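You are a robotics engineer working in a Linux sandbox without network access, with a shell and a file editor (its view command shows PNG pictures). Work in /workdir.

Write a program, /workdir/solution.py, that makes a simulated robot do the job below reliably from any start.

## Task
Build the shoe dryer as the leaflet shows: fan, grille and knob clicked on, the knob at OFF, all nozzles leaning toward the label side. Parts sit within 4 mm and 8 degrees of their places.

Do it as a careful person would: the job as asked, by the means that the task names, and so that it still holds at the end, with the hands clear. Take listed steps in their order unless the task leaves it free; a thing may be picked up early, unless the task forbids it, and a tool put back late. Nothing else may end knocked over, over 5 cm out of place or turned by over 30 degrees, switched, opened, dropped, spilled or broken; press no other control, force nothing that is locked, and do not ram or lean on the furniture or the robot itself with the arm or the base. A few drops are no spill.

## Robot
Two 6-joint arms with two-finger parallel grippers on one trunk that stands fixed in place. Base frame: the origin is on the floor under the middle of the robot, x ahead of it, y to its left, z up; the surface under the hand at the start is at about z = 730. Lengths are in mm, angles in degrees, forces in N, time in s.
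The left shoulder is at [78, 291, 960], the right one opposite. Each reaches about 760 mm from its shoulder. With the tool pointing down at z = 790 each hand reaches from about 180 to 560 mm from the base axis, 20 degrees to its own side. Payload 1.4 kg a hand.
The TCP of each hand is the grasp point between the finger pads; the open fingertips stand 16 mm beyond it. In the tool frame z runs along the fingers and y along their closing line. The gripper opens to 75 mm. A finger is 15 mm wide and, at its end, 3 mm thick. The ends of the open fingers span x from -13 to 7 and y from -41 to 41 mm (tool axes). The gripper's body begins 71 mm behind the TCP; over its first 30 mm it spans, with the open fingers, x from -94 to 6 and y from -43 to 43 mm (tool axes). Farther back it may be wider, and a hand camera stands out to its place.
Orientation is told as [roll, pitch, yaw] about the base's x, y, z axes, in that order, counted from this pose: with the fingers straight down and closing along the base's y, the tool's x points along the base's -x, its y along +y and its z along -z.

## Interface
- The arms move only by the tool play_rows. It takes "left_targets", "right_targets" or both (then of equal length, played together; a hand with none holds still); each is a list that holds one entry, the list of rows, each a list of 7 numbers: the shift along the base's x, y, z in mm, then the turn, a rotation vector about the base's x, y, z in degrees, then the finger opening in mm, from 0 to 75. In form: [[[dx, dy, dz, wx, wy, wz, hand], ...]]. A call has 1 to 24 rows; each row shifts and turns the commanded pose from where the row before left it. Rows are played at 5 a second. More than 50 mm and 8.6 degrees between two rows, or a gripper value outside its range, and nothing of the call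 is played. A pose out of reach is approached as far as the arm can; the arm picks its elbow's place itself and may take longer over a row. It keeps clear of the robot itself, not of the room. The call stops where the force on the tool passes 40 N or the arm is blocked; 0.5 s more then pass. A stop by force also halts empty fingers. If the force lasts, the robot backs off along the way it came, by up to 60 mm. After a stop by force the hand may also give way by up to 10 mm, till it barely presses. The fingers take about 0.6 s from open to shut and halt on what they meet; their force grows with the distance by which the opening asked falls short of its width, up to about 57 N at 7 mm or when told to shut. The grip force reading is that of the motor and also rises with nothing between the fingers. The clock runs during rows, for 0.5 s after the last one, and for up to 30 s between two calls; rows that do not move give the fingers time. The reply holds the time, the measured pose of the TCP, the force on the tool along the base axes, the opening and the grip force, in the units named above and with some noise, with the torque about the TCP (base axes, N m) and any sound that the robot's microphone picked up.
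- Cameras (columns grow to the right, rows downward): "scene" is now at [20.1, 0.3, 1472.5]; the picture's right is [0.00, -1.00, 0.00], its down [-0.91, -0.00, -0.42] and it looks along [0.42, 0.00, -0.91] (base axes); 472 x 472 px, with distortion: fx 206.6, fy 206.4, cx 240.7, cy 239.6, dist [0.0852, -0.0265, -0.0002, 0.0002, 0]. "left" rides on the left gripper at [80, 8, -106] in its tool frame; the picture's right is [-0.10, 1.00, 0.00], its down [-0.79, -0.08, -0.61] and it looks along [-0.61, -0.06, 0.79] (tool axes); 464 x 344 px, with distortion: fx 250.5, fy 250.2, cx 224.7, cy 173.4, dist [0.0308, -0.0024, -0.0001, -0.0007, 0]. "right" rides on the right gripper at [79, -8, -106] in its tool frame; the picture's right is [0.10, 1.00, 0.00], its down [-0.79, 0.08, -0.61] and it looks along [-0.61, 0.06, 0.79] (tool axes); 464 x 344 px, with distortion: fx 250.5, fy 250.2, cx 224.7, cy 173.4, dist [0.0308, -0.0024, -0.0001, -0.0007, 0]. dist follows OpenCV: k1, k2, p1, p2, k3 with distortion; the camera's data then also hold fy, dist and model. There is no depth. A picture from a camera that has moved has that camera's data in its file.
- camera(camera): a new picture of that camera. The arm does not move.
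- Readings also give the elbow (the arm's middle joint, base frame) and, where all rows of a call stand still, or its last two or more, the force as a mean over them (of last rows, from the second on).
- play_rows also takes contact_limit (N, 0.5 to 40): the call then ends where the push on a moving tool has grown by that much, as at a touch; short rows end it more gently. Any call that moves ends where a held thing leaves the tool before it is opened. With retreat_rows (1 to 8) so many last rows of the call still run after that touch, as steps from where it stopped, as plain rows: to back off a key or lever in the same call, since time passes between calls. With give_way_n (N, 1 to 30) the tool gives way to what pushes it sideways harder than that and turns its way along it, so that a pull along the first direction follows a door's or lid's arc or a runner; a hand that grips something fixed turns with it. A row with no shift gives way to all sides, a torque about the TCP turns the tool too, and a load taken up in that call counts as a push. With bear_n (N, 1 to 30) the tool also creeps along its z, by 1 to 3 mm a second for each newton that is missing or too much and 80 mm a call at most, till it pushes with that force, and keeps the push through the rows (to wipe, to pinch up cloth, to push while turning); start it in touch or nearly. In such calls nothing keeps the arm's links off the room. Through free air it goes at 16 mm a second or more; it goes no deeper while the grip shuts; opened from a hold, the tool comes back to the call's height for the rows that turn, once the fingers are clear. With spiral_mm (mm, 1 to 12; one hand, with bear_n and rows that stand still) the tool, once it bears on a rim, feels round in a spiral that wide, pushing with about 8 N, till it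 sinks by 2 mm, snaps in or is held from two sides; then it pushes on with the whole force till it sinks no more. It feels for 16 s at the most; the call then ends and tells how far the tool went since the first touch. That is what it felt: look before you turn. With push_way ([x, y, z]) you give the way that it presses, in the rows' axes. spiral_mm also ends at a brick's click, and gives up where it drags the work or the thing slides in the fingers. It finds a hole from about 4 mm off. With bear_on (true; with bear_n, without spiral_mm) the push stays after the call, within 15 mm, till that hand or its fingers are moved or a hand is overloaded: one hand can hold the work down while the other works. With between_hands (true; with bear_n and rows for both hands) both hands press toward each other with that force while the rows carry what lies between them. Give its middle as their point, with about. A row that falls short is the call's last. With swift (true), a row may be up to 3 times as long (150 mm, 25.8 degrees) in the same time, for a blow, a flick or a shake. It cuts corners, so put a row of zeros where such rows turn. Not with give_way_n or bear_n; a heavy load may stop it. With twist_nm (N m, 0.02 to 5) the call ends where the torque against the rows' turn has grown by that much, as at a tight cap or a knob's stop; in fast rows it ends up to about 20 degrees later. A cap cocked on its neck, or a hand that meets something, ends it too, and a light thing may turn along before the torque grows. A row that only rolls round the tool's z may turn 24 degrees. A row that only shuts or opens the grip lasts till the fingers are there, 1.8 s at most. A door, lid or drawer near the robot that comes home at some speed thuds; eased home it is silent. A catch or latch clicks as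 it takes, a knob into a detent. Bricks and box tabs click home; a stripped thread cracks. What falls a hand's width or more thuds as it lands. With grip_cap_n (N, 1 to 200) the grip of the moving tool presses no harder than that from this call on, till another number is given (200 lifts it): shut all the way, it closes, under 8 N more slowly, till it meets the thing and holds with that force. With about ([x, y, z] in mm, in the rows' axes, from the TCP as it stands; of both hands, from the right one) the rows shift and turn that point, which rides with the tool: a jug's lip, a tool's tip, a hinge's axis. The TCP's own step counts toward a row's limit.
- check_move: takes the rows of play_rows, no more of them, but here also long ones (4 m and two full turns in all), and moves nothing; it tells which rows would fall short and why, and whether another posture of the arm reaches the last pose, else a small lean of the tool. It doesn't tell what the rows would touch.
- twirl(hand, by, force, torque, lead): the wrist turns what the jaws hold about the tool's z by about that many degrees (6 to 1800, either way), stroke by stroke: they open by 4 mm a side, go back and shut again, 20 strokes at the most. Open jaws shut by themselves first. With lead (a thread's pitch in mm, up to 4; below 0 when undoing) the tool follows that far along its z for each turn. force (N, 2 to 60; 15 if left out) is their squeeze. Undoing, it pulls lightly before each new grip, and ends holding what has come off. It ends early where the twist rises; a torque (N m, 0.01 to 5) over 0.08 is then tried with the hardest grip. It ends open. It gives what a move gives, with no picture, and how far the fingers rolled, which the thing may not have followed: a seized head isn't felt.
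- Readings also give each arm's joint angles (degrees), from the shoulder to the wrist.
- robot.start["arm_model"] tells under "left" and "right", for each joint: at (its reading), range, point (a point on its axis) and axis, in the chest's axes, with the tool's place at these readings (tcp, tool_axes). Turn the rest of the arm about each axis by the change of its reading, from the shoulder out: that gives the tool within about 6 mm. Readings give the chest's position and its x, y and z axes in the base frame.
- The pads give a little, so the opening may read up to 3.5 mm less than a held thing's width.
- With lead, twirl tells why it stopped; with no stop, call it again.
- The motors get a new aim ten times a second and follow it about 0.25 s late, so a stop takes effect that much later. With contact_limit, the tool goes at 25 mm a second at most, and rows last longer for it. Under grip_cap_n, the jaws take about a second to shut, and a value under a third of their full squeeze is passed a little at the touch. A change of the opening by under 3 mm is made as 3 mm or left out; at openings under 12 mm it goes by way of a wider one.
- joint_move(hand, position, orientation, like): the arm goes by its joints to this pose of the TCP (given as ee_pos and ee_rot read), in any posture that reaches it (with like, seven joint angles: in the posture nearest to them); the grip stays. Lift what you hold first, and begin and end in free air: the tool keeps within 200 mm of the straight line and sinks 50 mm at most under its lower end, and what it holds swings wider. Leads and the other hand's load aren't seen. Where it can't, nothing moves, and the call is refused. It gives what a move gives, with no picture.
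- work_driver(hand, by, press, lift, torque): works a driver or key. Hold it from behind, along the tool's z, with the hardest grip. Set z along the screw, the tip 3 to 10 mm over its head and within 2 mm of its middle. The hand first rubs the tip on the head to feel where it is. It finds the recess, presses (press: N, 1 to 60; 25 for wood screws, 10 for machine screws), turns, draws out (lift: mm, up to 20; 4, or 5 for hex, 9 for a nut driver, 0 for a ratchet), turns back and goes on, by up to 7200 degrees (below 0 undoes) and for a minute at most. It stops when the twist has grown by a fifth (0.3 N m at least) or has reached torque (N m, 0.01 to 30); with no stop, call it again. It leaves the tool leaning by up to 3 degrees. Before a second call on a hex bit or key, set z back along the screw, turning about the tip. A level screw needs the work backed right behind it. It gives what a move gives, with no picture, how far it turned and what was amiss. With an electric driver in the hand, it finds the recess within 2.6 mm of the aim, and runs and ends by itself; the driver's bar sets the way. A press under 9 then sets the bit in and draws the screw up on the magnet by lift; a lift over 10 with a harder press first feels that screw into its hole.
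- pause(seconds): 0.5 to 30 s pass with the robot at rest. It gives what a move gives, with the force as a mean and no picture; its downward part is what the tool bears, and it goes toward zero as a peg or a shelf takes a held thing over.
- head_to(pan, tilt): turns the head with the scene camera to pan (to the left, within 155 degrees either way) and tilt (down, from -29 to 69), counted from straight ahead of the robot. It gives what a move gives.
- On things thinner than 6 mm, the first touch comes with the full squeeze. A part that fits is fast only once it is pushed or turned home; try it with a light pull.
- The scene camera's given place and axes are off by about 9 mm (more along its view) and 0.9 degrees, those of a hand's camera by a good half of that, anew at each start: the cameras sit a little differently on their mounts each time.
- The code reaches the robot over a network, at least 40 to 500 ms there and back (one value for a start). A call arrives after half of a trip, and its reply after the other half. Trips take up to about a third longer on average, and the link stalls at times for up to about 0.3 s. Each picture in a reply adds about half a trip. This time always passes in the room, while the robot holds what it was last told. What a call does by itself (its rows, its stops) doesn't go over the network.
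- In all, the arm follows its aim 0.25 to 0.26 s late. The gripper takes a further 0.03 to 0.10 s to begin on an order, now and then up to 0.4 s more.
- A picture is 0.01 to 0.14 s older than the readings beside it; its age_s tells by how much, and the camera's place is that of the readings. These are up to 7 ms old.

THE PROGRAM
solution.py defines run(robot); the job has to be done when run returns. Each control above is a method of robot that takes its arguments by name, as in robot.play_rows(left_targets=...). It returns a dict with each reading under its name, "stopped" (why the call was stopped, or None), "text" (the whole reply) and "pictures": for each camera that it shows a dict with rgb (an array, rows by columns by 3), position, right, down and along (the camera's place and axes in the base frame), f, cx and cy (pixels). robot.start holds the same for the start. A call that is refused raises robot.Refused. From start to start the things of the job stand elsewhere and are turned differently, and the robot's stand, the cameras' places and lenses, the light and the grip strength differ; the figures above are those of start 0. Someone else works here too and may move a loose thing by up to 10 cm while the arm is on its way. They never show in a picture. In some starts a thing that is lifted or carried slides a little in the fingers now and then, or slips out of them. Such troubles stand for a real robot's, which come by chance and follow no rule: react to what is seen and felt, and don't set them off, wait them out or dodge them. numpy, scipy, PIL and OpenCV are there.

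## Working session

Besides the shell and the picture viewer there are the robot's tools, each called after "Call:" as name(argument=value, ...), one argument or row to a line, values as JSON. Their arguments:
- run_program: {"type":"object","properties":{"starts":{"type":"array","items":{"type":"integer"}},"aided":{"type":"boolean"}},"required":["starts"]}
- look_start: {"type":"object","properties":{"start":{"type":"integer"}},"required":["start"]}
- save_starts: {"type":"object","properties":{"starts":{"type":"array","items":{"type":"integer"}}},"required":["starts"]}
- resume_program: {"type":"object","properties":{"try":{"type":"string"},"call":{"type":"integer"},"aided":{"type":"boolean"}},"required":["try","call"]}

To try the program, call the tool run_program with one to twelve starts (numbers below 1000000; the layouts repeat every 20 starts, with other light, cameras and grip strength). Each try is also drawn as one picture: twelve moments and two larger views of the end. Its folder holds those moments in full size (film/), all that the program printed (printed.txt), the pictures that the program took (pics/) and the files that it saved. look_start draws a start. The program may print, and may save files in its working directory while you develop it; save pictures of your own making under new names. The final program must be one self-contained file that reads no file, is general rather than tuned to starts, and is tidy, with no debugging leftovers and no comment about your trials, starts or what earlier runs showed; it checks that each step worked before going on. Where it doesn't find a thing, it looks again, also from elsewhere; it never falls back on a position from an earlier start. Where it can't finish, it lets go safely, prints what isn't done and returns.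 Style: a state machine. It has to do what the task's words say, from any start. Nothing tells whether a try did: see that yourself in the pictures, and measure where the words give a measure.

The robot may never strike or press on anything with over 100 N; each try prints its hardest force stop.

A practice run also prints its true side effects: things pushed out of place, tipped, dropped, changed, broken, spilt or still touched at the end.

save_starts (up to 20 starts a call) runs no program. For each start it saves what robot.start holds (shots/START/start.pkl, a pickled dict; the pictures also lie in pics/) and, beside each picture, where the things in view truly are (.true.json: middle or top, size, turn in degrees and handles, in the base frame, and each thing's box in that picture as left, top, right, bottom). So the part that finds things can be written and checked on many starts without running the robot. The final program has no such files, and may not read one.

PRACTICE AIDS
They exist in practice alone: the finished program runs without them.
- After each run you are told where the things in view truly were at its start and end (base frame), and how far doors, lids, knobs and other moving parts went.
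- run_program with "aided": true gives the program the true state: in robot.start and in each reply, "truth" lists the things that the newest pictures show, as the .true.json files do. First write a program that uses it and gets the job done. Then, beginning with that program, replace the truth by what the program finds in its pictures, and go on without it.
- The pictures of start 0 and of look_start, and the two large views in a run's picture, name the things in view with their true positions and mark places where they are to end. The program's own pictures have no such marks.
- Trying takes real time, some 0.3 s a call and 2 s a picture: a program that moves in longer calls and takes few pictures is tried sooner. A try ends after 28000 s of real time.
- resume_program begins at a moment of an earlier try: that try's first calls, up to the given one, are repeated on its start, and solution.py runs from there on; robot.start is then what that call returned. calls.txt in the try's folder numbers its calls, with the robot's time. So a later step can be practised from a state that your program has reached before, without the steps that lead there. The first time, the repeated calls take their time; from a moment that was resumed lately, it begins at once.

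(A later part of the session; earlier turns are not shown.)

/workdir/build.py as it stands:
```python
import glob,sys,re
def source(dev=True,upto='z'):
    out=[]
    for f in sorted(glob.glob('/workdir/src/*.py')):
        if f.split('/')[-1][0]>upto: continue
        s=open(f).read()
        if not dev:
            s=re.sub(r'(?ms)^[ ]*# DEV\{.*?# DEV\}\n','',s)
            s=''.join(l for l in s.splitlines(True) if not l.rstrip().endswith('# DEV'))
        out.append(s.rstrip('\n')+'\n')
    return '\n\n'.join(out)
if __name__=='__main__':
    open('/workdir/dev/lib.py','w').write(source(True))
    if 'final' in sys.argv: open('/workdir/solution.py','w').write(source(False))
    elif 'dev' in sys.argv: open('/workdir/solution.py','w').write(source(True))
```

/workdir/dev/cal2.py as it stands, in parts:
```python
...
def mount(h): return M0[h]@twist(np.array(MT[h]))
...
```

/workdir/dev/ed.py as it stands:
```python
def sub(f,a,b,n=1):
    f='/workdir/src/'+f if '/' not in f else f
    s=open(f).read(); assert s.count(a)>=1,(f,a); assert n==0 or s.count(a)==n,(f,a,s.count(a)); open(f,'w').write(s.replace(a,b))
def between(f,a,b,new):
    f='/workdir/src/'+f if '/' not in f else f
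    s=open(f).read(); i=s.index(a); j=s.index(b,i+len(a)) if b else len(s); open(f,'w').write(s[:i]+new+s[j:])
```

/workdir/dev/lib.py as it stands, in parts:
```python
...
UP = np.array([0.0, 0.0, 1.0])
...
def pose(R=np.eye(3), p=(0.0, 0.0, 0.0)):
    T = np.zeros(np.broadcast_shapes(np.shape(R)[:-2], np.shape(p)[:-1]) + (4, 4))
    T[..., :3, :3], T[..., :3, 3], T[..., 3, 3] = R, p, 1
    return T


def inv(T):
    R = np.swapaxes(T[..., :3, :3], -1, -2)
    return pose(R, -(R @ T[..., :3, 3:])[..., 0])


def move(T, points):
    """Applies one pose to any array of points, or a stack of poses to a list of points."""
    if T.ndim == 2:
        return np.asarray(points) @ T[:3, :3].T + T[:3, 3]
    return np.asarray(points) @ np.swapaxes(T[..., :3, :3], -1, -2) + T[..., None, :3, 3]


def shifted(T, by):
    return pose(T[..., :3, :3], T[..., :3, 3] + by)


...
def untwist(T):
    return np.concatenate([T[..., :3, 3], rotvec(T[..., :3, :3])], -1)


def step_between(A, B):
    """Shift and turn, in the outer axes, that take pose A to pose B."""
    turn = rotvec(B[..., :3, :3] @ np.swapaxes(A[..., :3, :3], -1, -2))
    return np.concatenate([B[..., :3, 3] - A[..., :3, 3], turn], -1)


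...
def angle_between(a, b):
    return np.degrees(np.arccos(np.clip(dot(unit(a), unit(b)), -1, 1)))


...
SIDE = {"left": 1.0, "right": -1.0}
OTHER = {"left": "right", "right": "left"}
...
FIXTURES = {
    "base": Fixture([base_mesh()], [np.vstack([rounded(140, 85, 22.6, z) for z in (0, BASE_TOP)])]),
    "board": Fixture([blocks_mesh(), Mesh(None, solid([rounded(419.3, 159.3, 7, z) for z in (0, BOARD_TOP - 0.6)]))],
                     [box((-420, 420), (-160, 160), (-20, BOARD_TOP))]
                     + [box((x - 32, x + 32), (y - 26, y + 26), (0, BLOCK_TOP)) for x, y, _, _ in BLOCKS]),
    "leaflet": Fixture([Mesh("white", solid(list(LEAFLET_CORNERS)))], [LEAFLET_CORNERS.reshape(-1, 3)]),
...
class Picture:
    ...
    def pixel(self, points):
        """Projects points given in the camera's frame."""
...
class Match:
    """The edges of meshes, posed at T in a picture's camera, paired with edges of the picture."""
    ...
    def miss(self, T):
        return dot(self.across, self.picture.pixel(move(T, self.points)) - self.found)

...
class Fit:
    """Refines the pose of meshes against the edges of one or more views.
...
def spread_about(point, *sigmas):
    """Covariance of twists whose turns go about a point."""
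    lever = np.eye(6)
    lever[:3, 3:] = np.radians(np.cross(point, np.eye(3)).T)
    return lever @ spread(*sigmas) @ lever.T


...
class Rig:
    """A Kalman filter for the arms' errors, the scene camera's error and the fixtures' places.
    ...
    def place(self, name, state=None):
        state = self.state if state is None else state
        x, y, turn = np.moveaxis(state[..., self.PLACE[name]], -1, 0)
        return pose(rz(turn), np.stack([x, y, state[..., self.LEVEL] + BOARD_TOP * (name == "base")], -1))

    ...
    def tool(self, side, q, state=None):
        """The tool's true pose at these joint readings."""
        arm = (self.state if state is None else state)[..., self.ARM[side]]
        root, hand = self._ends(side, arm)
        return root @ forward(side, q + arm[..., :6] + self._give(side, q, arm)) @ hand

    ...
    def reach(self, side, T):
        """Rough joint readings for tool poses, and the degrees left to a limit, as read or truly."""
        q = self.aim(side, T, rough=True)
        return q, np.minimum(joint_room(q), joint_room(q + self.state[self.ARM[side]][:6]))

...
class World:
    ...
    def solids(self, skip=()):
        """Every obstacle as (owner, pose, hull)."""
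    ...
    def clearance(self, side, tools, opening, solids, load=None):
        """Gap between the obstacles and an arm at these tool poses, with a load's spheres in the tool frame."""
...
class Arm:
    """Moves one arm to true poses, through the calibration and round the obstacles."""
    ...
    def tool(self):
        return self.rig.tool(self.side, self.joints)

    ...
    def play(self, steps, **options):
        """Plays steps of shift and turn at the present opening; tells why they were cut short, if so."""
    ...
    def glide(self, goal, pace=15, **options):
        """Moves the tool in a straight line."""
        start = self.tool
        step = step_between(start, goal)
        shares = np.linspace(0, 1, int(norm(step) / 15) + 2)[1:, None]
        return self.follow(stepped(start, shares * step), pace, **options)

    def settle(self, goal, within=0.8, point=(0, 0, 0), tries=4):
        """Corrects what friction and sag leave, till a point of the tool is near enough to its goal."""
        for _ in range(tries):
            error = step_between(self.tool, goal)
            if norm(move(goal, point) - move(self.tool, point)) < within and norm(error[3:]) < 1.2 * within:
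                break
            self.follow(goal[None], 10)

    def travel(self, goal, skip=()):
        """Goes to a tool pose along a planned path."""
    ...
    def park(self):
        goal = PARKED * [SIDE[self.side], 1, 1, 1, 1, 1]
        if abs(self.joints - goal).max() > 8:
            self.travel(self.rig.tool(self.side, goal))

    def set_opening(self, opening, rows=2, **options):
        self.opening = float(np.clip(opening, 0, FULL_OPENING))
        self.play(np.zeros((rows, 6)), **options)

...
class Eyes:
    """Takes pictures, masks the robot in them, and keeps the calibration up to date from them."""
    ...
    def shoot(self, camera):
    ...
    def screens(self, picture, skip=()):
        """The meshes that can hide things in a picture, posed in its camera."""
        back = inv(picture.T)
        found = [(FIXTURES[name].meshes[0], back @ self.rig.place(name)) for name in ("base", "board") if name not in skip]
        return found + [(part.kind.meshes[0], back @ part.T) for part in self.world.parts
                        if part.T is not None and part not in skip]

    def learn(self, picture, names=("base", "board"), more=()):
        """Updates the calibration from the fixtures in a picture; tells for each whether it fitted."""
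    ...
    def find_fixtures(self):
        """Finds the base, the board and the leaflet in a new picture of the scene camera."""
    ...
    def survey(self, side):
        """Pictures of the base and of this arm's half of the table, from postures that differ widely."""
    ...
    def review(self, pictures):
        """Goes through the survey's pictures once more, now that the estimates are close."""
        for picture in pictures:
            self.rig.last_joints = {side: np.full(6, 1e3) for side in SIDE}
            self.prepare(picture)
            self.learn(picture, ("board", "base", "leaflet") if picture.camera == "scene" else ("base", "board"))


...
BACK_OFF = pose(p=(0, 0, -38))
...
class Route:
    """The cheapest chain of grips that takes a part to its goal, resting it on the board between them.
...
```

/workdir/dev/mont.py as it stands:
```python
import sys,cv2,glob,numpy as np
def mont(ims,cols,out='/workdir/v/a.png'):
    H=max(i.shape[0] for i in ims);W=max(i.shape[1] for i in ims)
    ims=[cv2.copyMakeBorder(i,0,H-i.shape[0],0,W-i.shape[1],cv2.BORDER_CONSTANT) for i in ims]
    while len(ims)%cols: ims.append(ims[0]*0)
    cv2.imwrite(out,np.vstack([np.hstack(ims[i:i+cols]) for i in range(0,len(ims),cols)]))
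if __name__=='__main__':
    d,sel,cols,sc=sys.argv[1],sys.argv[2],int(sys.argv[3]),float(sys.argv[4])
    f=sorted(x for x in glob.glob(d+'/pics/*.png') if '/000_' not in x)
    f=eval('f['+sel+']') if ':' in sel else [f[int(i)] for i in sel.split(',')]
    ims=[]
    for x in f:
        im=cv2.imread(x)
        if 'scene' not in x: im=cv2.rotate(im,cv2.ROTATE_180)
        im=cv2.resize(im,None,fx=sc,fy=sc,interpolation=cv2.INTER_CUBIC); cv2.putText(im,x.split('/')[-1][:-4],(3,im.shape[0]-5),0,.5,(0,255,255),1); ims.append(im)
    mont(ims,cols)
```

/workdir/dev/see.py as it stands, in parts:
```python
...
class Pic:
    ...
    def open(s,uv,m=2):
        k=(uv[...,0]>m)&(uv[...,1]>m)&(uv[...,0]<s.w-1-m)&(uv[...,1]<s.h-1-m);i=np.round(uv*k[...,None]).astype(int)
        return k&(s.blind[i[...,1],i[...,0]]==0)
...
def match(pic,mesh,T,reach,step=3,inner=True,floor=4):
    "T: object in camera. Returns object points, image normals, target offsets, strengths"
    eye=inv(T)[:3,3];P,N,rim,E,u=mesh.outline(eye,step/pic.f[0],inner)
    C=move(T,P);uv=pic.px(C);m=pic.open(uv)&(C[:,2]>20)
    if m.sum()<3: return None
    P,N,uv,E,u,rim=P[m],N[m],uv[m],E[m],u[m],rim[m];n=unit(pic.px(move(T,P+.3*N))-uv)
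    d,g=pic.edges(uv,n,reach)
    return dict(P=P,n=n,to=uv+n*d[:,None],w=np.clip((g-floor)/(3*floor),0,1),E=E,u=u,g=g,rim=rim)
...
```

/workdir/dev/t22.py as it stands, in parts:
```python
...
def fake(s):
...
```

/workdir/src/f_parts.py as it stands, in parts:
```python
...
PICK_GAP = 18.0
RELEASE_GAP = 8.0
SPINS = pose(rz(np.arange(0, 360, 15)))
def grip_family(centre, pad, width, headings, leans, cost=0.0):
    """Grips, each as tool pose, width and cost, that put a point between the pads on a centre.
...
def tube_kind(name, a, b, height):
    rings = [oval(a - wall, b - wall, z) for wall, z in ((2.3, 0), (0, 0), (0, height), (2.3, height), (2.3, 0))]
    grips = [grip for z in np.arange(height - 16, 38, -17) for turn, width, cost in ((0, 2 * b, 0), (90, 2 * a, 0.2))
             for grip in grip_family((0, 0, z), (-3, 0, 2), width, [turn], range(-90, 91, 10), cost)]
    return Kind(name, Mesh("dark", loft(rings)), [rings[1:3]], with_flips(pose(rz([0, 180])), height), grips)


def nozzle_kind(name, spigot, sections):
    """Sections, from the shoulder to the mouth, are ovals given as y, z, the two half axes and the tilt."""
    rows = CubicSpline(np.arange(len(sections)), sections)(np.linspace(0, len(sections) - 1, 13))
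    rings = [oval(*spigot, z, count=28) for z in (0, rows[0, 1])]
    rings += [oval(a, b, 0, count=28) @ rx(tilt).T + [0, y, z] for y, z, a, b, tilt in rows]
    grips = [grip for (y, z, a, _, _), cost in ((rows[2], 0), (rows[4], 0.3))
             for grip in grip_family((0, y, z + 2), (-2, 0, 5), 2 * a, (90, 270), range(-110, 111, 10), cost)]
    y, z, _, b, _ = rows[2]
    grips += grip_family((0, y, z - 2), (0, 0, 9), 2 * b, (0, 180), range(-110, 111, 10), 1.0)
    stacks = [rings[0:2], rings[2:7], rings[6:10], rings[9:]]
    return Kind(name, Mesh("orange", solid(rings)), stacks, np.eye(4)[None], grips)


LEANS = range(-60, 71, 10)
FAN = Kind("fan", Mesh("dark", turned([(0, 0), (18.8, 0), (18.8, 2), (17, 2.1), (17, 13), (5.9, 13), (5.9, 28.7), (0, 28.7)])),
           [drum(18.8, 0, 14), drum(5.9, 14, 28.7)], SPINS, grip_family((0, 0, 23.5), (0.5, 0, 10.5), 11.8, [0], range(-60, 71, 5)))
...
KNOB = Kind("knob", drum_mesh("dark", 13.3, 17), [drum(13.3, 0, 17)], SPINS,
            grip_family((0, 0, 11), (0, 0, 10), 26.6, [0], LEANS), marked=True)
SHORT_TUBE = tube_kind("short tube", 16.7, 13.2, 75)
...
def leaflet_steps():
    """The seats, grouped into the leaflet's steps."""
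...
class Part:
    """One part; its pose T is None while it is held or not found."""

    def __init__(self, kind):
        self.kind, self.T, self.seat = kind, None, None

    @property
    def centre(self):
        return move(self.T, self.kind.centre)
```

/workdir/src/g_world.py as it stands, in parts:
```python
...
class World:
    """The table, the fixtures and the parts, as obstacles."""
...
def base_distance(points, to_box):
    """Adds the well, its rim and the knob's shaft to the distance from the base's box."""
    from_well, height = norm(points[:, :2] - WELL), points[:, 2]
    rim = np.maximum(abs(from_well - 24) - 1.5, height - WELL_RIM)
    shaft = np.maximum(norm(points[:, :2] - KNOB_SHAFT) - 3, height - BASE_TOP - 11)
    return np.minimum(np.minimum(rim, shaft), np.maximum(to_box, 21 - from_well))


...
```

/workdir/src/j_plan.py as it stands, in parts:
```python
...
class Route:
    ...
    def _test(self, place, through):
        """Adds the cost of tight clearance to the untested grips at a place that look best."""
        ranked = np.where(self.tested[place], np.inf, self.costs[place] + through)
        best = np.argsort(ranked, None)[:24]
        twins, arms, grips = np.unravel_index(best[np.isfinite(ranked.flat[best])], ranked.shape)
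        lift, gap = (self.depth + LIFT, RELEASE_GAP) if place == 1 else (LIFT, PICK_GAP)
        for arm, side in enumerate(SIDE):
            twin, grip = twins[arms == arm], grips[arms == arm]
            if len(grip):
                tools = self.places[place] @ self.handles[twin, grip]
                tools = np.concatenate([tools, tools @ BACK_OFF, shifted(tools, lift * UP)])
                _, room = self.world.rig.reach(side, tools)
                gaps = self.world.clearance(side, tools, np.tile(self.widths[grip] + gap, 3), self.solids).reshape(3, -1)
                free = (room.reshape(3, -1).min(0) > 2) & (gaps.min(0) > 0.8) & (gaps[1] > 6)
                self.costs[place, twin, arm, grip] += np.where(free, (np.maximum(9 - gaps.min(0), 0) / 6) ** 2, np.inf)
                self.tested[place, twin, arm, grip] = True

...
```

```bash
cd /workdir/dev && python3 - <<'E'
from ed import *
sub('g_world.py','np.maximum(to_box, 21 - from_well)','np.maximum(to_box, 22.8 - from_well)')
sub('f_parts.py','grip_family((0, 0, z), (-3, 0, 2), width, [turn], range(-90, 91, 10), cost)','grip_family((0, 0, z), (-1, 0, 8), width, [turn], range(-90, 91, 10), cost)')
between('f_parts.py','    grips = [grip for (y, z, a, _, _), cost','    y, z, _, b, _ = rows[2]','''    grips = [grip for (y, z, a, _, _), cost in zip(rows[[2, 4, 5, 6]], (0, 0.2, 1.2, 3))
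             for grip in grip_family((0, y, z), (-1, 0, 8), 2 * a, (90, 270), range(-120, 121, 10), cost)]
''')
sub('f_parts.py','grip_family((0, 0, 11), (0, 0, 10), 26.6, [0], LEANS), marked=True)','grip_family((0, 0, 12), (0.5, 0, 10), 26.6, [0], LEANS), marked=True)')
sub('f_parts.py','''    @property
    def centre(self):
        return move(self.T, self.kind.centre)
''','''    @property
    def centre(self):
        return move(self.T, self.kind.centre)


class Hold:
    """A part in a hand, with its pose T in the tool's frame."""

    def __init__(self, side, part, T, width):
        self.side, self.part, self.T, self.width = side, part, T, width

    def spheres(self):
        return np.c_[move(self.T, self.part.kind.skin), np.full(len(self.part.kind.skin), 4.0)]
''')
E
cat > ../src/z_dev.py <<'E'
# DEV{
SHOTS = []


def show(picture, items, label):
    sc = 2
    im = (255 * (picture.raw[..., ::-1] / 255.) ** .7).astype(np.uint8)
    im = cv2.resize(im, None, fx=sc, fy=sc, interpolation=cv2.INTER_CUBIC)
    for meshes, T in items:
        M = Match(picture, meshes, T, 2, [(m, U) for ms, U in items if ms is not meshes for m in ms[:1]], spacing=4)
        uv = (picture.pixel(move(T, M.points)) + .5) * sc - .5
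        for u, o in zip(uv, (abs(M.miss(T)) < 1) & (M.weight > .15)):
            cv2.circle(im, (int(round(u[0])), int(round(u[1]))), 1, (0, 255, 0) if o else (0, 0, 255), -1)
    if picture.camera != 'scene':
        im = cv2.rotate(im, cv2.ROTATE_180)
    label = '%03d %s' % (len(SHOTS), label)
    cv2.putText(im, label, (4, 24), 0, .9, (0, 255, 255), 2)
    cv2.imwrite('dbg_%03d.jpg' % len(SHOTS), im)
    SHOTS.append(label)
# DEV}
E
cat > dbg.py <<'E'
import sys,cv2,glob
from mont import mont
d=glob.glob('/workdir/runs/'+sys.argv[1]+'*')[0];sel=sys.argv[2];cols=int(sys.argv[3]);sc=float(sys.argv[4])
f=sorted(glob.glob(d+'/dbg_*.jpg'));f=eval('f['+sel+']') if ':' in sel else [f[int(i)] for i in sel.split(',')]
mont([cv2.resize(cv2.imread(x),None,fx=sc,fy=sc,interpolation=cv2.INTER_AREA) for x in f],cols)
E
python3 ../build.py; python3 t22.py 1; python3 t22.py 15
cat > ../solution.py <<'E'
import sys,pickle,time,re
sys.path.insert(0,'/workdir/dev')
from t22 import *
def run(robot):
    S=1
    rng=np.random.default_rng(0);rig=Rig(robot.start);world=World(rig)
    arms={s:Arm(robot,world,s,rng) for s in SIDE};eyes=Eyes(robot,world,arms,rng)
    for a in arms.values(): a.park()
    p,res=eyes.find_fixtures();P=[]
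    for s in SIDE: P+=eyes.survey(s);arms[s].park()
    eyes.review(P+[p])
    f=fake(S);X=rig.place('board')@inv(f.rig.place('board'));world.parts=f.parts;world.unknown_below=0
    for q in world.parts: q.T=X@q.T
    def look(part,pics,doubt,reaches=(8,6,4,3,2,2)):
        fit=Fit([(q,inv(q.T),eyes.screens(q,[part]),.7 if len(pics)>1 else .01) for q in pics],part.kind.meshes,part.T,spread_about(part.kind.centre,*doubt),reaches)
        print('look',part.kind.name,fit.count,round(fit.quality,2),untwist(inv(part.T)@fit.T));part.T=fit.T
        show(pics[-1],[(part.kind.meshes,inv(pics[-1].T)@fit.T)],part.kind.name)
    def inhand(arm,pic,doubt):
        h=arm.held;fit=Fit([(pic,inv(rig.mount[arm.side]),(),.01)],h.part.kind.meshes,h.T,spread_about(inv(h.T)[:3,3],*doubt),(6,4,3,2,2))
        print('inhand',fit.count,round(fit.quality,2),untwist(inv(h.T)@fit.T));h.T=fit.T
    def say(tag,arm,seat):
        r=arm.reply;print(tag,untwist(inv(rig.place('base')@seat.T)@arm.tool@arm.held.T),r[arm.side+'_ft_force'],r['stopped'],[l for l in r['text'].split('\n') if not re.match(r'(left_|right_|time_s|chest|head pan)',l)])
    for seat in [s for st in leaflet_steps() for s in st][:int(open('/workdir/dev/n.txt').read())]:
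      try:
        H=rig.place('base')@seat.T;print('=====',seat.kind.name)
        part=min([q for q in world.parts if q.kind is seat.kind and not q.seat],key=lambda q:abs(q.centre[1]-H[1,3]))
        r=Route(world,part,H,seat.depth);leg=r.leg
        if leg is None or not leg.final: print('skip');continue
        arm=arms[leg.side];arms[OTHER[leg.side]].park();print(r.chain);part.T=leg.source
        arm.set_opening(leg.width+PICK_GAP,grip_cap_n=min(40,part.kind.squeeze))
        arm.travel(part.T@leg.grip@pose(p=(0,0,-60)));pic=eyes.shoot(arm.side);look(part,[pic],(4,4,1,.5,.5,3))
        arm.glide(part.T@leg.grip@BACK_OFF);arm.settle(part.T@leg.grip@BACK_OFF);pic=eyes.shoot(arm.side);look(part,[pic],(2,2,1,.5,.5,1))
        G=part.T@leg.grip;arm.glide(G,8);arm.settle(G);print('at',step_between(arm.tool,G))
        arm.set_opening(0,rows=6);print('width',arm.width,leg.width,arm.reply[arm.side+'_finger_force'])
        arm.held=Hold(arm.side,part,inv(arm.tool)@part.T,leg.width);part.T=None
        arm.glide(shifted(arm.tool,40*UP),10);pic=eyes.shoot(arm.side);inhand(arm,pic,(2,2,2,2,2,2))
        show(pic,[(part.kind.meshes,inv(rig.mount[arm.side])@arm.held.T)],'held')
        spin=inv(H)@leg.target
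        for k,up in enumerate((22,10,4)):
            goal=lambda: shifted(rig.place('base')@seat.T@spin,(seat.depth+up)*UP)@inv(arm.held.T)
            if k==0: arm.travel(goal())
            arm.settle(goal(),.6,move(arm.held.T,[0,0,0]))
            pic=eyes.shoot(arm.side);inhand(arm,pic,(1,1,1,1,1,1));Th=inv(rig.mount[arm.side])@arm.held.T
            print(eyes.learn(pic,['base'],[(part.kind.meshes[0],Th)]),rig.note);say('hover',arm,seat)
            show(pic,[(part.kind.meshes,Th),(FIXTURES['base'].meshes,inv(pic.T)@rig.place('base'))],'hover')
        arm.settle(goal(),.5,move(arm.held.T,[0,0,0]));say('ready',arm,seat)
        if seat.kind is FAN:
            up=-25;arm.glide(goal(),5);arm.settle(goal(),.5,move(arm.held.T,[0,0,0]));say('deep',arm,seat);show(eyes.shoot(arm.side),[],'deep')
        for n in (4,10,18,28):
            arm.play(np.zeros((8,6)),bear_n=n,push_way=[0,0,-1]);say('push %d'%n,arm,seat)
        pic=eyes.shoot(arm.side);inhand(arm,pic,(2,2,2,2,2,2));say('end',arm,seat);show(pic,[(part.kind.meshes,inv(rig.mount[arm.side])@arm.held.T)],'pushed')
        part.T=arm.tool@arm.held.T;part.seat=seat;arm.held=None
        arm.set_opening(leg.width+RELEASE_GAP,4);arm.glide(arm.tool@pose(p=(0,0,-50)),8)
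        pic=eyes.shoot(arm.side);eyes.learn(pic,['base']);look(part,[pic],(1,1,4,1,1,2));print('seated',untwist(inv(rig.place('base')@seat.T)@part.T))
      except Setback as e: print('setback',e);break
E
echo 4 > n.txt
```

```text
layout 1
   fan 0 None 0.8
   filter 26 (1.3, [('left', [220.0, 190.0, 740.0], 0), ('left', [400.0, 67.0, 800.0], 0)]) 0.2
   knob 0 (1.4, [('right', [316.0, -140.0, 740.0], 0), ('right', [394.0, -9.0, 800.0], 0)]) 0.3
   grille 0 (1.0, [('left', [224.0, -14.0, 740.0], 0), ('left', [400.0, 67.0, 800.0], 0)]) 0.2
   long tube 0 (0.4, [('left', [532.0, 382.0, 740.0], 10), ('left', [483.0, 88.0, 780.0], 10)]) 0.0
   long tube 0 (0.8, [('right', [510.0, -333.0, 740.0], 20), ('right', [481.0, -22.0, 780.0], 20)]) 0.0
   short tube 0 (0.4, [('left', [456.0, 327.0, 740.0], 20), ('left', [399.0, 143.0, 780.0], 20)]) 0.1
   short tube 0 (0.4, [('right', [446.0, -212.0, 740.0], 20), ('right', [395.0, -73.0, 780.0], 20)]) 0.1
   small nozzle 1 (0.5, [('left', [370.0, 308.0, 740.0], 0), ('left', [399.0, 143.0, 843.0], 0)]) 0.0
   small nozzle 0 (0.3, [('right', [389.0, -168.0, 740.0], 10), ('right', [395.0, -73.0, 843.0], 10)]) 0.1
   large nozzle 0 (8.4, [('left', [407.0, 439.0, 740.0], 0), ('left', [282.0, 178.0, 740.0], 0), ('left', [282.0, 178.0, 740.0], 20), ('left', [483.0, 88.0, 898.0], 20)]) 0.6
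   large nozzle 0 (1.2, [('right', [415.0, -310.0, 740.0], 30), ('right', [481.0, -22.0, 898.0], 30)]) 0.1
layout 15
   fan 0 None 0.9
   filter 19 (1.3, [('left', [209.0, 167.0, 740.0], 0), ('left', [397.0, 102.0, 800.0], 0)]) 0.2
   knob 0 (1.0, [('right', [269.0, -111.0, 740.0], 0), ('right', [393.0, 26.0, 800.0], 0)]) 0.2
   grille 0 (1.0, [('left', [240.0, 29.0, 740.0], 0), ('left', [397.0, 102.0, 800.0], 0)]) 0.2
   long tube 0 (0.5, [('left', [488.0, 455.0, 740.0], 10), ('left', [480.0, 125.0, 780.0], 10)]) 0.0
   long tube 0 (1.8, [('right', [442.0, -349.0, 740.0], 30), ('right', [480.0, 15.0, 780.0], 30)]) 0.0
   short tube 0 (0.3, [('left', [489.0, 327.0, 740.0], 10), ('left', [395.0, 178.0, 780.0], 10)]) 0.1
   short tube 0 (0.4, [('right', [570.0, -225.0, 730.0], 20), ('right', [395.0, -38.0, 780.0], 20)]) 0.1
   small nozzle 0 (0.4, [('left', [345.0, 300.0, 740.0], 0), ('left', [395.0, 178.0, 843.0], 0)]) 0.0
   small nozzle 0 (1.3, [('right', [395.0, -136.0, 740.0], 20), ('right', [395.0, -38.0, 843.0], 20)]) 0.1
   large nozzle 0 (0.4, [('left', [291.0, 456.0, 740.0], 20), ('left', [480.0, 125.0, 898.0], 20)]) 0.0
   large nozzle 0 (1.4, [('right', [396.0, -225.0, 740.0], 30), ('right', [480.0, 15.0, 898.0], 30)]) 0.1
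```

```bash
cd /workdir/dev && cat > t23.py <<'E'
from t22 import *
w=fake(1);B=w.rig.place('base');seat=leaflet_steps()[0][0];p=[p for p in w.parts if p.kind is FAN][0]
print(angle_between(FAN.grips[:,:3,2],-UP))
for op in (4,6,8):
  print(w.clearance('left',B@seat.T@pose(rz(90))@FAN.grips,FAN.widths+op,w.solids()))
print(w.clearance('left',p.T@pose(rz(83))@FAN.grips,FAN.widths+18,w.solids([p])),w.rig.reach('left',p.T@pose(rz(83))@FAN.grips)[1])
E
python3 t23.py
```

```text
[30. 25. 20. 15. 10.  5.  0.  5. 10. 15. 20. 25. 70.]
[ -9.81  -8.2   -6.42  -4.1   -3.36  -2.67  -1.69  -1.47  -0.51   0.53   1.64   0.68 -13.98]
[ -9.81  -8.67  -6.42  -4.36  -3.9   -2.67  -1.31  -1.55  -1.12  -0.11   0.87  -0.07 -13.98]
[ -9.81  -8.79  -6.42  -4.91  -4.46  -2.67  -0.85  -0.93  -1.76  -0.73   0.29  -0.84 -13.98]
[  5.2   15.86  16.12  16.44  16.81  17.23  13.24   5.74  -1.    -1.    -1.    -1.   -67.92] [ 32.31  37.55  42.77  45.65  40.79  35.98  31.21  26.49  21.83  17.25  12.75   8.35 -34.45]
```

```bash
cd /workdir/dev && python3 - <<'E'
from ed import *
sub('f_parts.py','RELEASE_GAP = 8.0','RELEASE_GAP = 6.0')
sub('j_plan.py','(gaps.min(0) > 0.8)','(gaps.min(0) > 0.5)')
E
python3 ../build.py; python3 t22.py 1 | head -3
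```

```text
layout 1
   fan 0 (2.1, [('left', [250.0, 393.0, 740.0], 20), ('left', [400.0, 67.0, 765.0], 20)]) 0.4
   filter 26 (1.3, [('left', [220.0, 190.0, 740.0], 0), ('left', [400.0, 67.0, 800.0], 0)]) 0.2
```

Call:
run_program(
  starts=[1],
)

```text
start 1: the program ran to its end; ended at 374 s after 213 calls; force stops 3, the hardest at 68 N; side effects: none; picture: runs/014_start1/film.png
truly, at the start (base frame, mm): white dryer base middle [437.0, 34.0, 775.0], turned -91.0 degrees; blue air filter middle [220.0, 190.0, 746.0], turned -83.0 degrees; short air tube middle [456.0, 327.0, 777.0], turned 87.0 degrees; small orange nozzle middle [367.0, 299.0, 775.0], turned -20.0 degrees; short air tube middle [446.0, -212.0, 777.0], turned -90.0 degrees; small orange nozzle middle [380.0, -172.0, 771.0], turned -66.0 degrees; long air tube middle [532.0, 382.0, 805.0], turned 24.0 degrees; large orange nozzle middle [422.0, 443.0, 780.0], turned 105.0 degrees; long air tube middle [510.0, -333.0, 805.0], turned -111.0 degrees; large orange nozzle middle [412.0, -295.0, 780.0], turned -168.0 degrees; black fan rotor middle [250.0, 393.0, 754.0], turned -83.0 degrees; grey fan grille middle [224.0, -14.0, 749.0], turned -123.0 degrees; black timer knob middle [316.0, -140.0, 748.0], turned 76.0 degrees; brown work board middle [382.0, 35.0, 744.0], turned -91.0 degrees
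truly, at the end (base frame, mm): white dryer base middle [455.0, 75.0, 775.0], turned -92.0 degrees; blue air filter middle [215.0, 188.0, 744.0], turned -79.0 degrees; short air tube middle [446.0, -212.0, 777.0], turned -90.0 degrees; small orange nozzle middle [380.0, -172.0, 771.0], turned -66.0 degrees; long air tube middle [510.0, -333.0, 805.0], turned -111.0 degrees; large orange nozzle middle [412.0, -295.0, 780.0], turned -168.0 degrees; grey fan grille middle [399.0, 67.0, 812.0], turned -89.0 degrees; black timer knob middle [394.0, -7.0, 808.0], turned -91.0 degrees; brown work board middle [382.0, 35.0, 744.0], turned -91.0 degrees; dryer leaflet middle [760.0, 20.0, 863.0], turned -90.0 degrees
26.0, -12.0, 740.0], 0), ('left', [402.0, 68.0, 800.0], 0)]
look grille 77 0.94 [ 1.53 -1.52  0.43 -0.1  -0.   -0.12]
look grille 86 0.94 [-0.11 -0.61  0.17 -0.1  -0.03  0.01]
at [ 0.23 -0.47  0.37 -0.34 -0.17 -0.02]
width 55.9 57 35.8
inhand 72 1.0 [ 2.51 -0.01  1.    0.28 -0.68  0.05]
inhand 71 0.76 [ 0.14  0.07 -0.23  0.1   0.3   0.01]
{'base': False} ('base', 268, 0.01, 0.22, 1.51)
hover [ 0.14 -0.02 35.06 -0.21  0.55 60.05] [0.4, 0.0, 0.6] None ["left joints allow a turn about the tool's z of: [120.0, -120.0]", 'stops so far: 2, the hardest at 61 N']
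inhand 71 0.61 [-0.02  0.02 -0.   -0.01  0.03 -0.01]
{'base': False} ('base', 257, 0.02, 1.07, 1.69)
hover [-0.05 -0.   25.02  0.04  0.01 60.13] [0.7, 0.4, -0.1] None ["left joints allow a turn about the tool's z of: [120.0, -120.0]", 'stops so far: 2, the hardest at 61 N']
inhand 71 0.61 [-0.03 -0.01  0.01 -0.    0.02  0.  ]
{'base': False} ('base', 232, 0.02, 1.0, 1.77)
hover [-0.03  1.11 18.87 -0.01  0.12 60.13] [-2.0, 1.1, -0.4] None ["left joints allow a turn about the tool's z of: [120.0, -120.0]", 'stops so far: 2, the hardest at 61 N']
ready [-0.3   0.1  18.68 -0.01  0.12 60.13] [3.5, -2.8, 0.2] None ["left joints allow a turn about the tool's z of: [120.0, -120.0]", 'stops so far: 2, the hardest at 61 N']
push 4 [-0.29  0.08  5.3   0.04  0.02 60.13] [1.7, -0.9, 3.6] None ["left joints allow a turn about the tool's z of: [120.0, -120.0]", 'stops so far: 2, the hardest at 61 N']
push 10 [-0.23 -0.16  5.29  0.13 -0.17 60.13] [3.9, -2.1, 9.5] None ["left joints allow a turn about the tool's z of: [120.0, -120.0]", 'stops so far: 2, the hardest at 61 N']
push 18 [-0.87  0.45  4.8   0.39 -0.27 60.32] [1.0, -1.9, 17.6] None ["left joints allow a turn about the tool's z of: [120.0, -120.0]", 'stops so far: 2, the hardest at 61 N']
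push 28 [-0.46  0.12  4.36  0.79 -0.19 60.32] [0.7, -2.5, 23.9] None ["left joints allow a turn about the tool's z of: [120.0, -120.0]", 'stops so far: 2, the hardest at 61 N']
inhand 71 0.37 [-0.   -0.05 -0.05 -0.11  0.2   0.  ]
end [-0.42  0.1   4.31  0.59 -0.06 60.32] [0.7, -2.5, 23.9] None ["left joints allow a turn about the tool's z of: [120.0, -120.0]", 'stops so far: 2, the hardest at 61 N']
  stopped left 371.3 stopped in row 2 (left hand): the force on the tool passed its limit at 68 N (the readings are from after the stop); the commanded pose is now the measured one
look grille 87 0.5 [-0.41 -0.73 -0.23  0.07  0.08 -0.09]
seated [ 0.01 -0.62  4.07  0.61  0.05 60.23]
```

```bash
cd /workdir && sed -e 's/"left joints allow a turn[^"]*", //; s/"right joints allow a turn[^"]*", //' runs/014_start1/printed.txt | cut -c1-260 | head -64; cd dev; ls ../runs/014_start1/dbg* | wc -l; python3 dbg.py 014 0:16 4 .45
```

```text
===== fan
[('left', [252.0, 394.0, 740.0], 20), ('left', [402.0, 68.0, 765.0], 20)]
look fan 61 0.0 [ 0.59  0.18  0.04 -0.    0.    0.  ]
look fan 74 0.0 [-0.02  0.01 -0.   -0.    0.    0.  ]
at [  1.56  -2.99 -14.46  -0.15   0.54   0.03]
width 0.0 11.8 36.2
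inhand 70 0.0 [-0.4  -0.12 -0.21 -0.02  0.14 -0.1 ]
inhand 72 0.01 [ 0.25 -0.34  0.22 -0.12 -0.08 -0.02]
{'base': True} ('base', 271, 0.9, 3.3, 2.63)
hover [-0.25  0.57 62.91 -0.06 -0.07 60.12] [-0.9, 1.1, -0.1] None ["left joints allow a turn about the tool's z of: [120.0, -120.0]"]
inhand 70 0.06 [-0.72 -0.17 -0.33 -0.01  0.31 -0.02]
{'base': True} ('base', 302, 0.9, 3.3, 1.3)
hover [-0.56 -0.77 47.93 -0.25  0.44 59.93] [0.8, -1.1, 0.5] None ["left joints allow a turn about the tool's z of: [120.0, -120.0]"]
inhand 71 0.07 [-0.31  0.24 -0.18  0.04  0.12  0.  ]
{'base': True} ('base', 301, 0.91, 1.52, 1.17)
hover [-0.69 -0.42 43.33  0.06  0.08 59.97] [-0.8, 0.9, -0.8] None ["left joints allow a turn about the tool's z of: [120.0, -120.0]"]
ready [-0.33  0.2  44.52  0.15  0.12 60.  ] [-1.6, 1.1, -0.1] None ["left joints allow a turn about the tool's z of: [120.0, -120.0]"]
deep [-0.82 -1.55 13.32 -0.2   0.29 60.32] [0.5, -0.5, -0.3] None ["left joints allow a turn about the tool's z of: [120.0, -120.0]"]
push 4 [ 1.69  2.77 -4.39  0.22 -0.53 60.3 ] [0.6, 0.1, 0.6] None ["left joints allow a turn about the tool's z of: [120.0, -120.0]"]
push 10 [  1.58   2.18 -11.9    0.17  -0.44  60.3 ] [-2.0, 1.3, 10.7] None ["left joints allow a turn about the tool's z of: [120.0, -120.0]"]
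push 18 [  1.68   2.28 -12.     0.17  -0.44  60.3 ] [-3.7, 3.2, 17.7] None ["left joints allow a turn about the tool's z of: [120.0, -120.0]"]
push 28 [  2.04   2.35 -12.16   0.21  -0.53  60.29] [-6.5, 5.2, 29.5] None ["left joints allow a turn about the tool's z of: [120.0, -120.0]"]
inhand 74 0.01 [-0.72 -0.77 -0.46 -0.27  0.22 -0.13]
end [  2.35   1.34 -12.63  -0.15  -0.47  60.17] [-6.5, 5.2, 29.5] None ["left joints allow a turn about the tool's z of: [120.0, -120.0]"]
  stopped left 175.6 stopped in row 1 (left hand): the force on the tool passed its limit at 40 N (the readings are from after the stop); the commanded pose is now the measured one
look fan 5 0.0 [0. 0. 0. 0. 0. 0.]
seated [  2.35   1.37 -12.63  -0.15  -0.47  60.17]
===== filter
[('left', [222.0, 192.0, 740.0], 0), ('left', [402.0, 68.0, 800.0], 0)]
look filter 58 0.66 [ 1.4  -0.56 -0.39 -0.02  0.01 -0.3 ]
look filter 66 0.64 [ 0.45  0.12 -0.57 -0.04  0.04 -0.03]
at [-0.24  0.76  0.44 -0.07  0.03 -0.13]
width 31.0 44.4 7.7
inhand 59 0.03 [ 0.05  0.66 -0.07  0.24 -0.03 -0.01]
inhand 61 0.05 [-0.02  0.31 -0.02  0.11  0.    0.  ]
{'base': True} ('base', 311, 0.89, 2.14, 2.08)
hover [-0.82  0.06 26.04  0.14  0.14 60.11] [0.4, 0.9, 0.7] None ['stops so far: 1, the hardest at 40 N']
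inhand 61 0.08 [-0.16 -0.2  -0.03 -0.06  0.06 -0.  ]
{'base': True} ('base', 322, 0.88, 1.9, 1.1)
hover [ 0.21 -0.47 15.11 -0.06 -0.08 60.23] [-0.6, 0.4, 0.8] None ['stops so far: 1, the hardest at 40 N']
inhand 63 0.57 [-1.46  0.44 -0.37  0.05  0.51 -0.  ]
{'base': True} ('base', 313, 0.86, 0.98, 0.96)
hover [-0.81 -0.79  7.72 -0.09  0.49 59.96] [-0.2, 0.2, 0.6] None ['stops so far: 1, the hardest at 40 N']
ready [ 0.37  0.12  8.76  0.08 -0.1  59.96] [0.7, -1.1, -0.4] None ['stops so far: 1, the hardest at 40 N']
push 4 [ 2.08  2.54 -8.3   0.57 -0.89 59.93] [1.3, -0.3, 0.5] None ['stops so far: 1, the hardest at 40 N']
push 10 [  1.87   1.88 -22.51   0.48  -0.71  59.92] [1.3, -0.5, 5.9] None ['stops so far: 1, the hardest at 40 N']
push 18 [  1.67   1.78 -22.7    0.48  -0.71  59.92] [0.9, 0.2, 14.8] None ['stops so far: 1, the hardest at 40 N']
push 28 [  1.93   1.86 -22.92   0.57  -0.89  59.92] [-1.1, 1.2, 23.7] None ['stops so far: 1, the hardest at 40 N']
inhand 63 0.05 [ 0.09 -0.33  0.04 -0.08 -0.02  0.03]
end [  2.27   1.77 -22.88   0.51  -0.96  59.94] [-1.1, 1.2, 23.7] None ['stops so far: 1, the hardest at 40 N']
look filter 5 0.2 [-0.07 -0.25  0.43  0.02 -0.    0.02]
seated [  2.44   1.6  -22.44   0.53  -0.95  59.96]
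===== knob
[('right', [317.0, -139.0, 740.0], 0), ('right', [396.0, -8.0, 800.0], 0)]
look knob 41 0.57 [-0.72 -1.45 -0.06 -0.   -0.01 -0.01]
look knob 47 0.52 [-0.03 -0.41 -0.25  0.01 -0.01  0.  ]
at [-0.95 -1.25 -0.26 -0.01  0.03 -0.03]
width 26.0 26.6 36.2
inhand 33 0.86 [ 2.9  -0.6  -0.22 -0.23 -0.8  -0.05]
inhand 33 1.0 [ 0.47  0.32 -0.54  0.09 -0.1  -0.01]
{'base': False} ('base', 249, 0.01, 1.98, 2.92)
hover [ 1.7  -0.99 28.76 -0.31 -0.35 -0.06] [-4.6, -3.3, -1.7] None ['stops so far: 1, the hardest at 40 N']
inhand 33 0.86 [ 0.15  0.08 -0.17  0.   -0.01  0.  ]
{'base': False} ('base', 232, 0.0, 4.99, 3.07)
33
```

View /workdir/v/a.png

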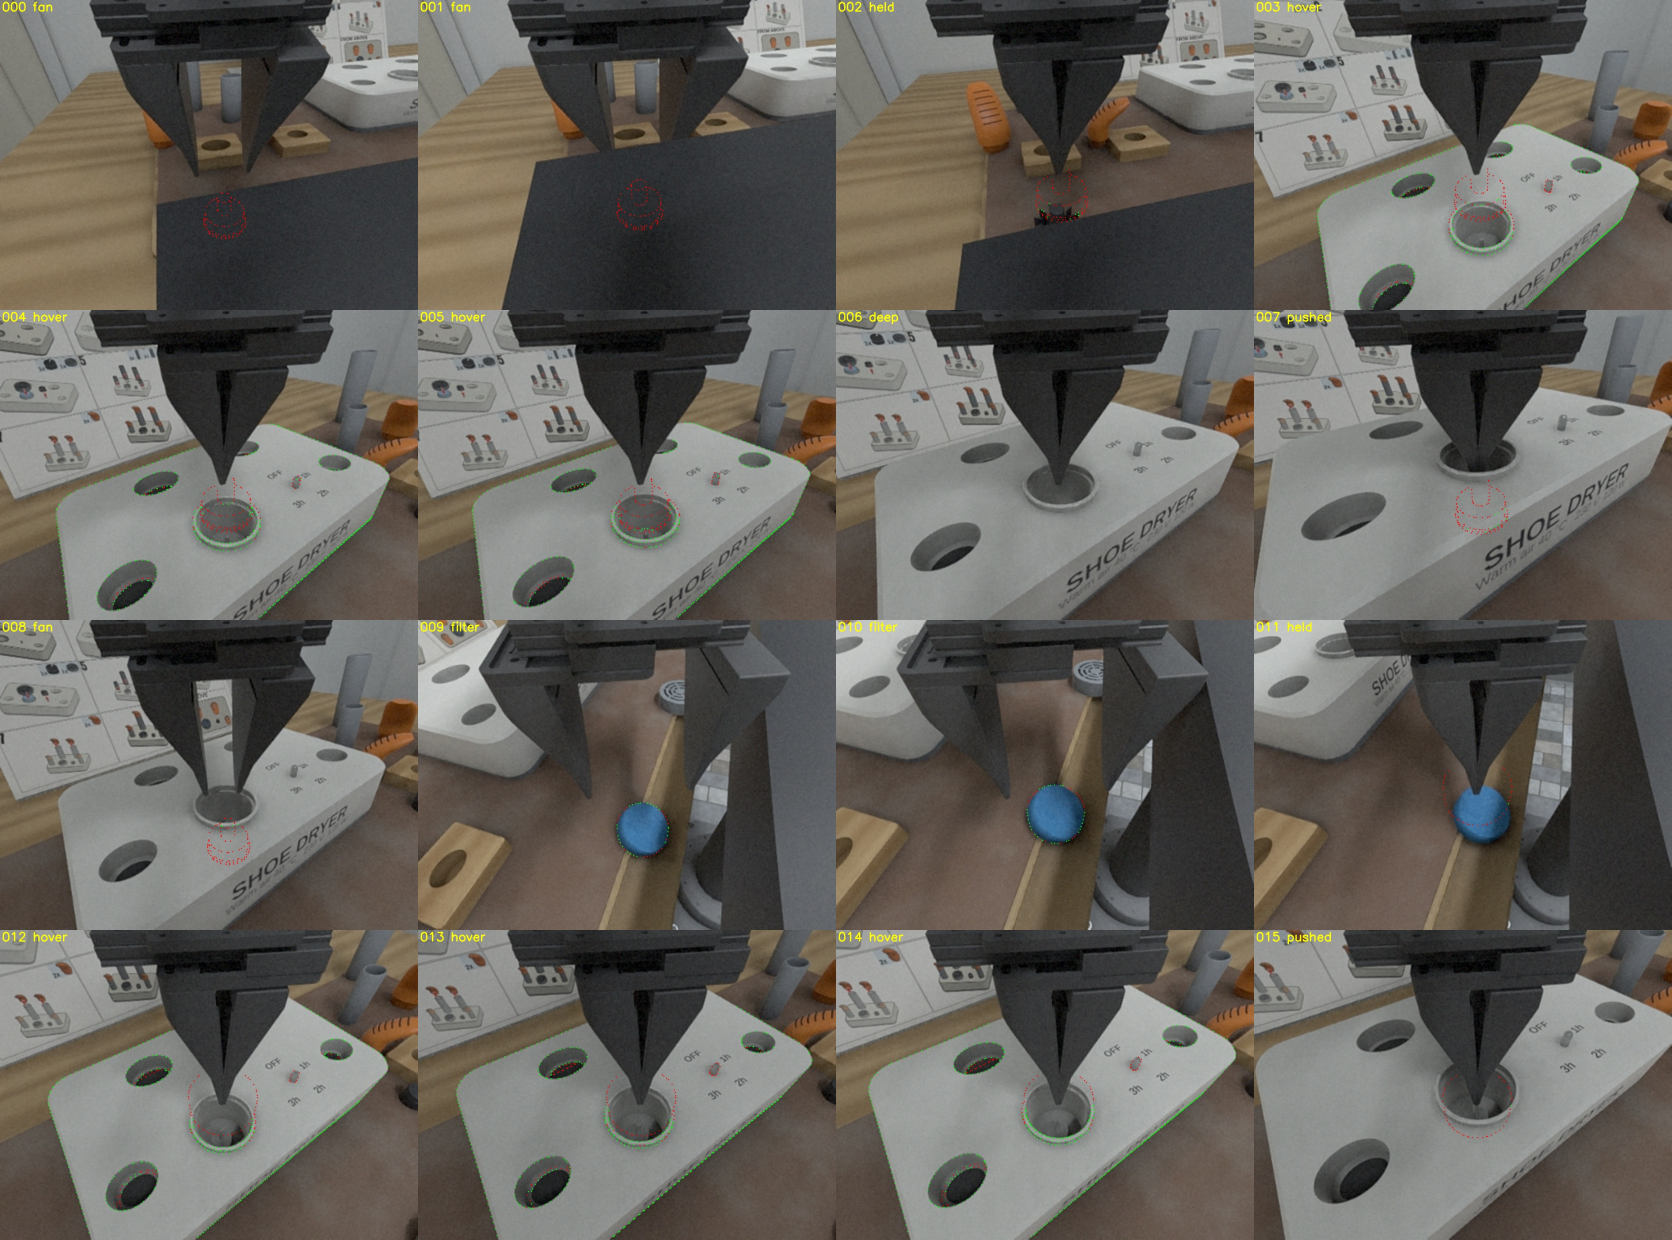

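```bash
cd /workdir && sed -e 's/"left joints allow a turn[^"]*", //; s/"right joints allow a turn[^"]*", //' runs/014_start1/printed.txt | cut -c1-220 | sed -n 64,84p; ls runs/014_start1 runs/014_start1/film | head -60 | tr '\n' ' '; sed -n 100,150p runs/014_start1/calls.txt | cut -c1-150
```

```text
{'base': False} ('base', 232, 0.0, 4.99, 3.07)
hover [ 0.08 -0.06 20.06  0.1   0.07  0.02] [-2.4, -1.7, 0.2] None ['stops so far: 1, the hardest at 40 N']
inhand 33 0.83 [-0.    0.02 -0.09  0.    0.03  0.  ]
{'base': False} ('base', 223, 0.02, 1.31, 3.2)
hover [-0.37  0.14 14.3  -0.04 -0.04  0.03] [0.9, 0.3, 0.8] None ['stops so far: 1, the hardest at 40 N']
ready [-0.37  0.14 14.3  -0.04 -0.04  0.03] [0.9, 0.3, 0.8] None ['stops so far: 1, the hardest at 40 N']
push 4 [-0.56  0.57 -1.38  0.03  0.03  0.03] [1.6, 0.9, 3.4] None ['stops so far: 1, the hardest at 40 N']
push 10 [-0.99  0.22 -1.66 -0.06  0.5   0.05] [0.1, -0.4, 8.5] None ['stops so far: 1, the hardest at 40 N']
push 18 [-1.27  0.26 -2.51 -0.43  1.24 -0.01] [2.3, -1.0, 15.6] None ['stops so far: 1, the hardest at 40 N']
push 28 [-1.51 -0.4  -3.07 -0.79  1.84  0.02] [0.4, -4.2, 24.8] None ['stops so far: 1, the hardest at 40 N']
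inhand 33 0.68 [ 0.25  0.1   0.03  0.01 -0.04 -0.01]
end [-1.27 -0.3  -3.06 -0.78  1.81  0.01] [0.4, -4.2, 24.8] None ['stops so far: 1, the hardest at 40 N']
  stopped right 310.4 stopped in row 1 (right hand): the force on the tool passed its limit at 61 N (the readings are from after the stop); the commanded pose is now the measured one
look knob 29 0.64 [-0.44  0.75  0.6  -0.04 -0.05 -0.09]
seated [-1.69  0.46 -2.45 -0.83  1.75 -0.07]
===== grille
[('left', [226.0, -12.0, 740.0], 0), ('left', [402.0, 68.0, 800.0], 0)]
look grille 77 0.94 [ 1.53 -1.52  0.43 -0.1  -0.   -0.12]
look grille 86 0.94 [-0.11 -0.61  0.17 -0.1  -0.03  0.01]
at [ 0.23 -0.47  0.37 -0.34 -0.17 -0.02]
width 55.9 57 35.8
runs/014_start1: calls.txt dbg_000.jpg dbg_001.jpg dbg_002.jpg dbg_003.jpg dbg_004.jpg dbg_005.jpg dbg_006.jpg dbg_007.jpg dbg_008.jpg dbg_009.jpg dbg_010.jpg dbg_011.jpg dbg_012.jpg dbg_013.jpg dbg_014.jpg dbg_015.jpg dbg_016.jpg dbg_017.jpg dbg_018.jpg dbg_019.jpg dbg_020.jpg dbg_021.jpg dbg_022.jpg dbg_023.jpg dbg_024.jpg dbg_025.jpg dbg_026.jpg dbg_027.jpg dbg_028.jpg dbg_029.jpg dbg_030.jpg dbg_031.jpg dbg_032.jpg film film.png pics printed.txt solution.py  runs/014_start1/film: 00_0s.png 01_19s.png 02_37s.png 03_66s.png 04_90s.png 05_116s.png 06_143s.png 07_178s.png 08_211s.png 09_263s.png 10_309s.png 11_374s.png 100 187.9 s play_rows
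101 189.2 s play_rows
102 190.4 s play_rows
103 190.7 s camera
104 192.9 s play_rows
105 194.2 s play_rows
106 195.5 s play_rows
107 196.7 s play_rows
108 197.9 s play_rows
109 204.8 s play_rows
110 206.9 s play_rows
111 207.3 s camera
112 210.8 s play_rows
113 212.0 s play_rows
114 213.3 s play_rows
115 214.5 s play_rows
116 215.7 s play_rows
117 216.1 s camera
118 217.9 s play_rows
119 219.1 s play_rows
120 219.4 s camera
121 221.0 s play_rows
122 222.2 s play_rows
123 223.4 s play_rows
124 224.7 s play_rows
125 225.1 s camera
126 226.7 s play_rows
127 227.9 s play_rows
128 229.4 s play_rows
129 231.9 s play_rows
130 234.3 s play_rows
131 236.8 s play_rows
132 239.2 s play_rows
133 239.5 s camera
134 246.1 s play_rows
135 248.6 s play_rows
136 248.9 s camera
137 253.4 s play_rows
138 255.8 s play_rows
139 261.5 s play_rows
140 262.5 s play_rows
141 262.9 s camera
142 264.5 s play_rows
143 265.7 s play_rows
144 266.1 s camera
145 268.4 s play_rows
146 269.6 s play_rows
147 270.9 s play_rows
148 272.1 s play_rows
149 273.4 s play_rows
150 276.1 s play_rows
```

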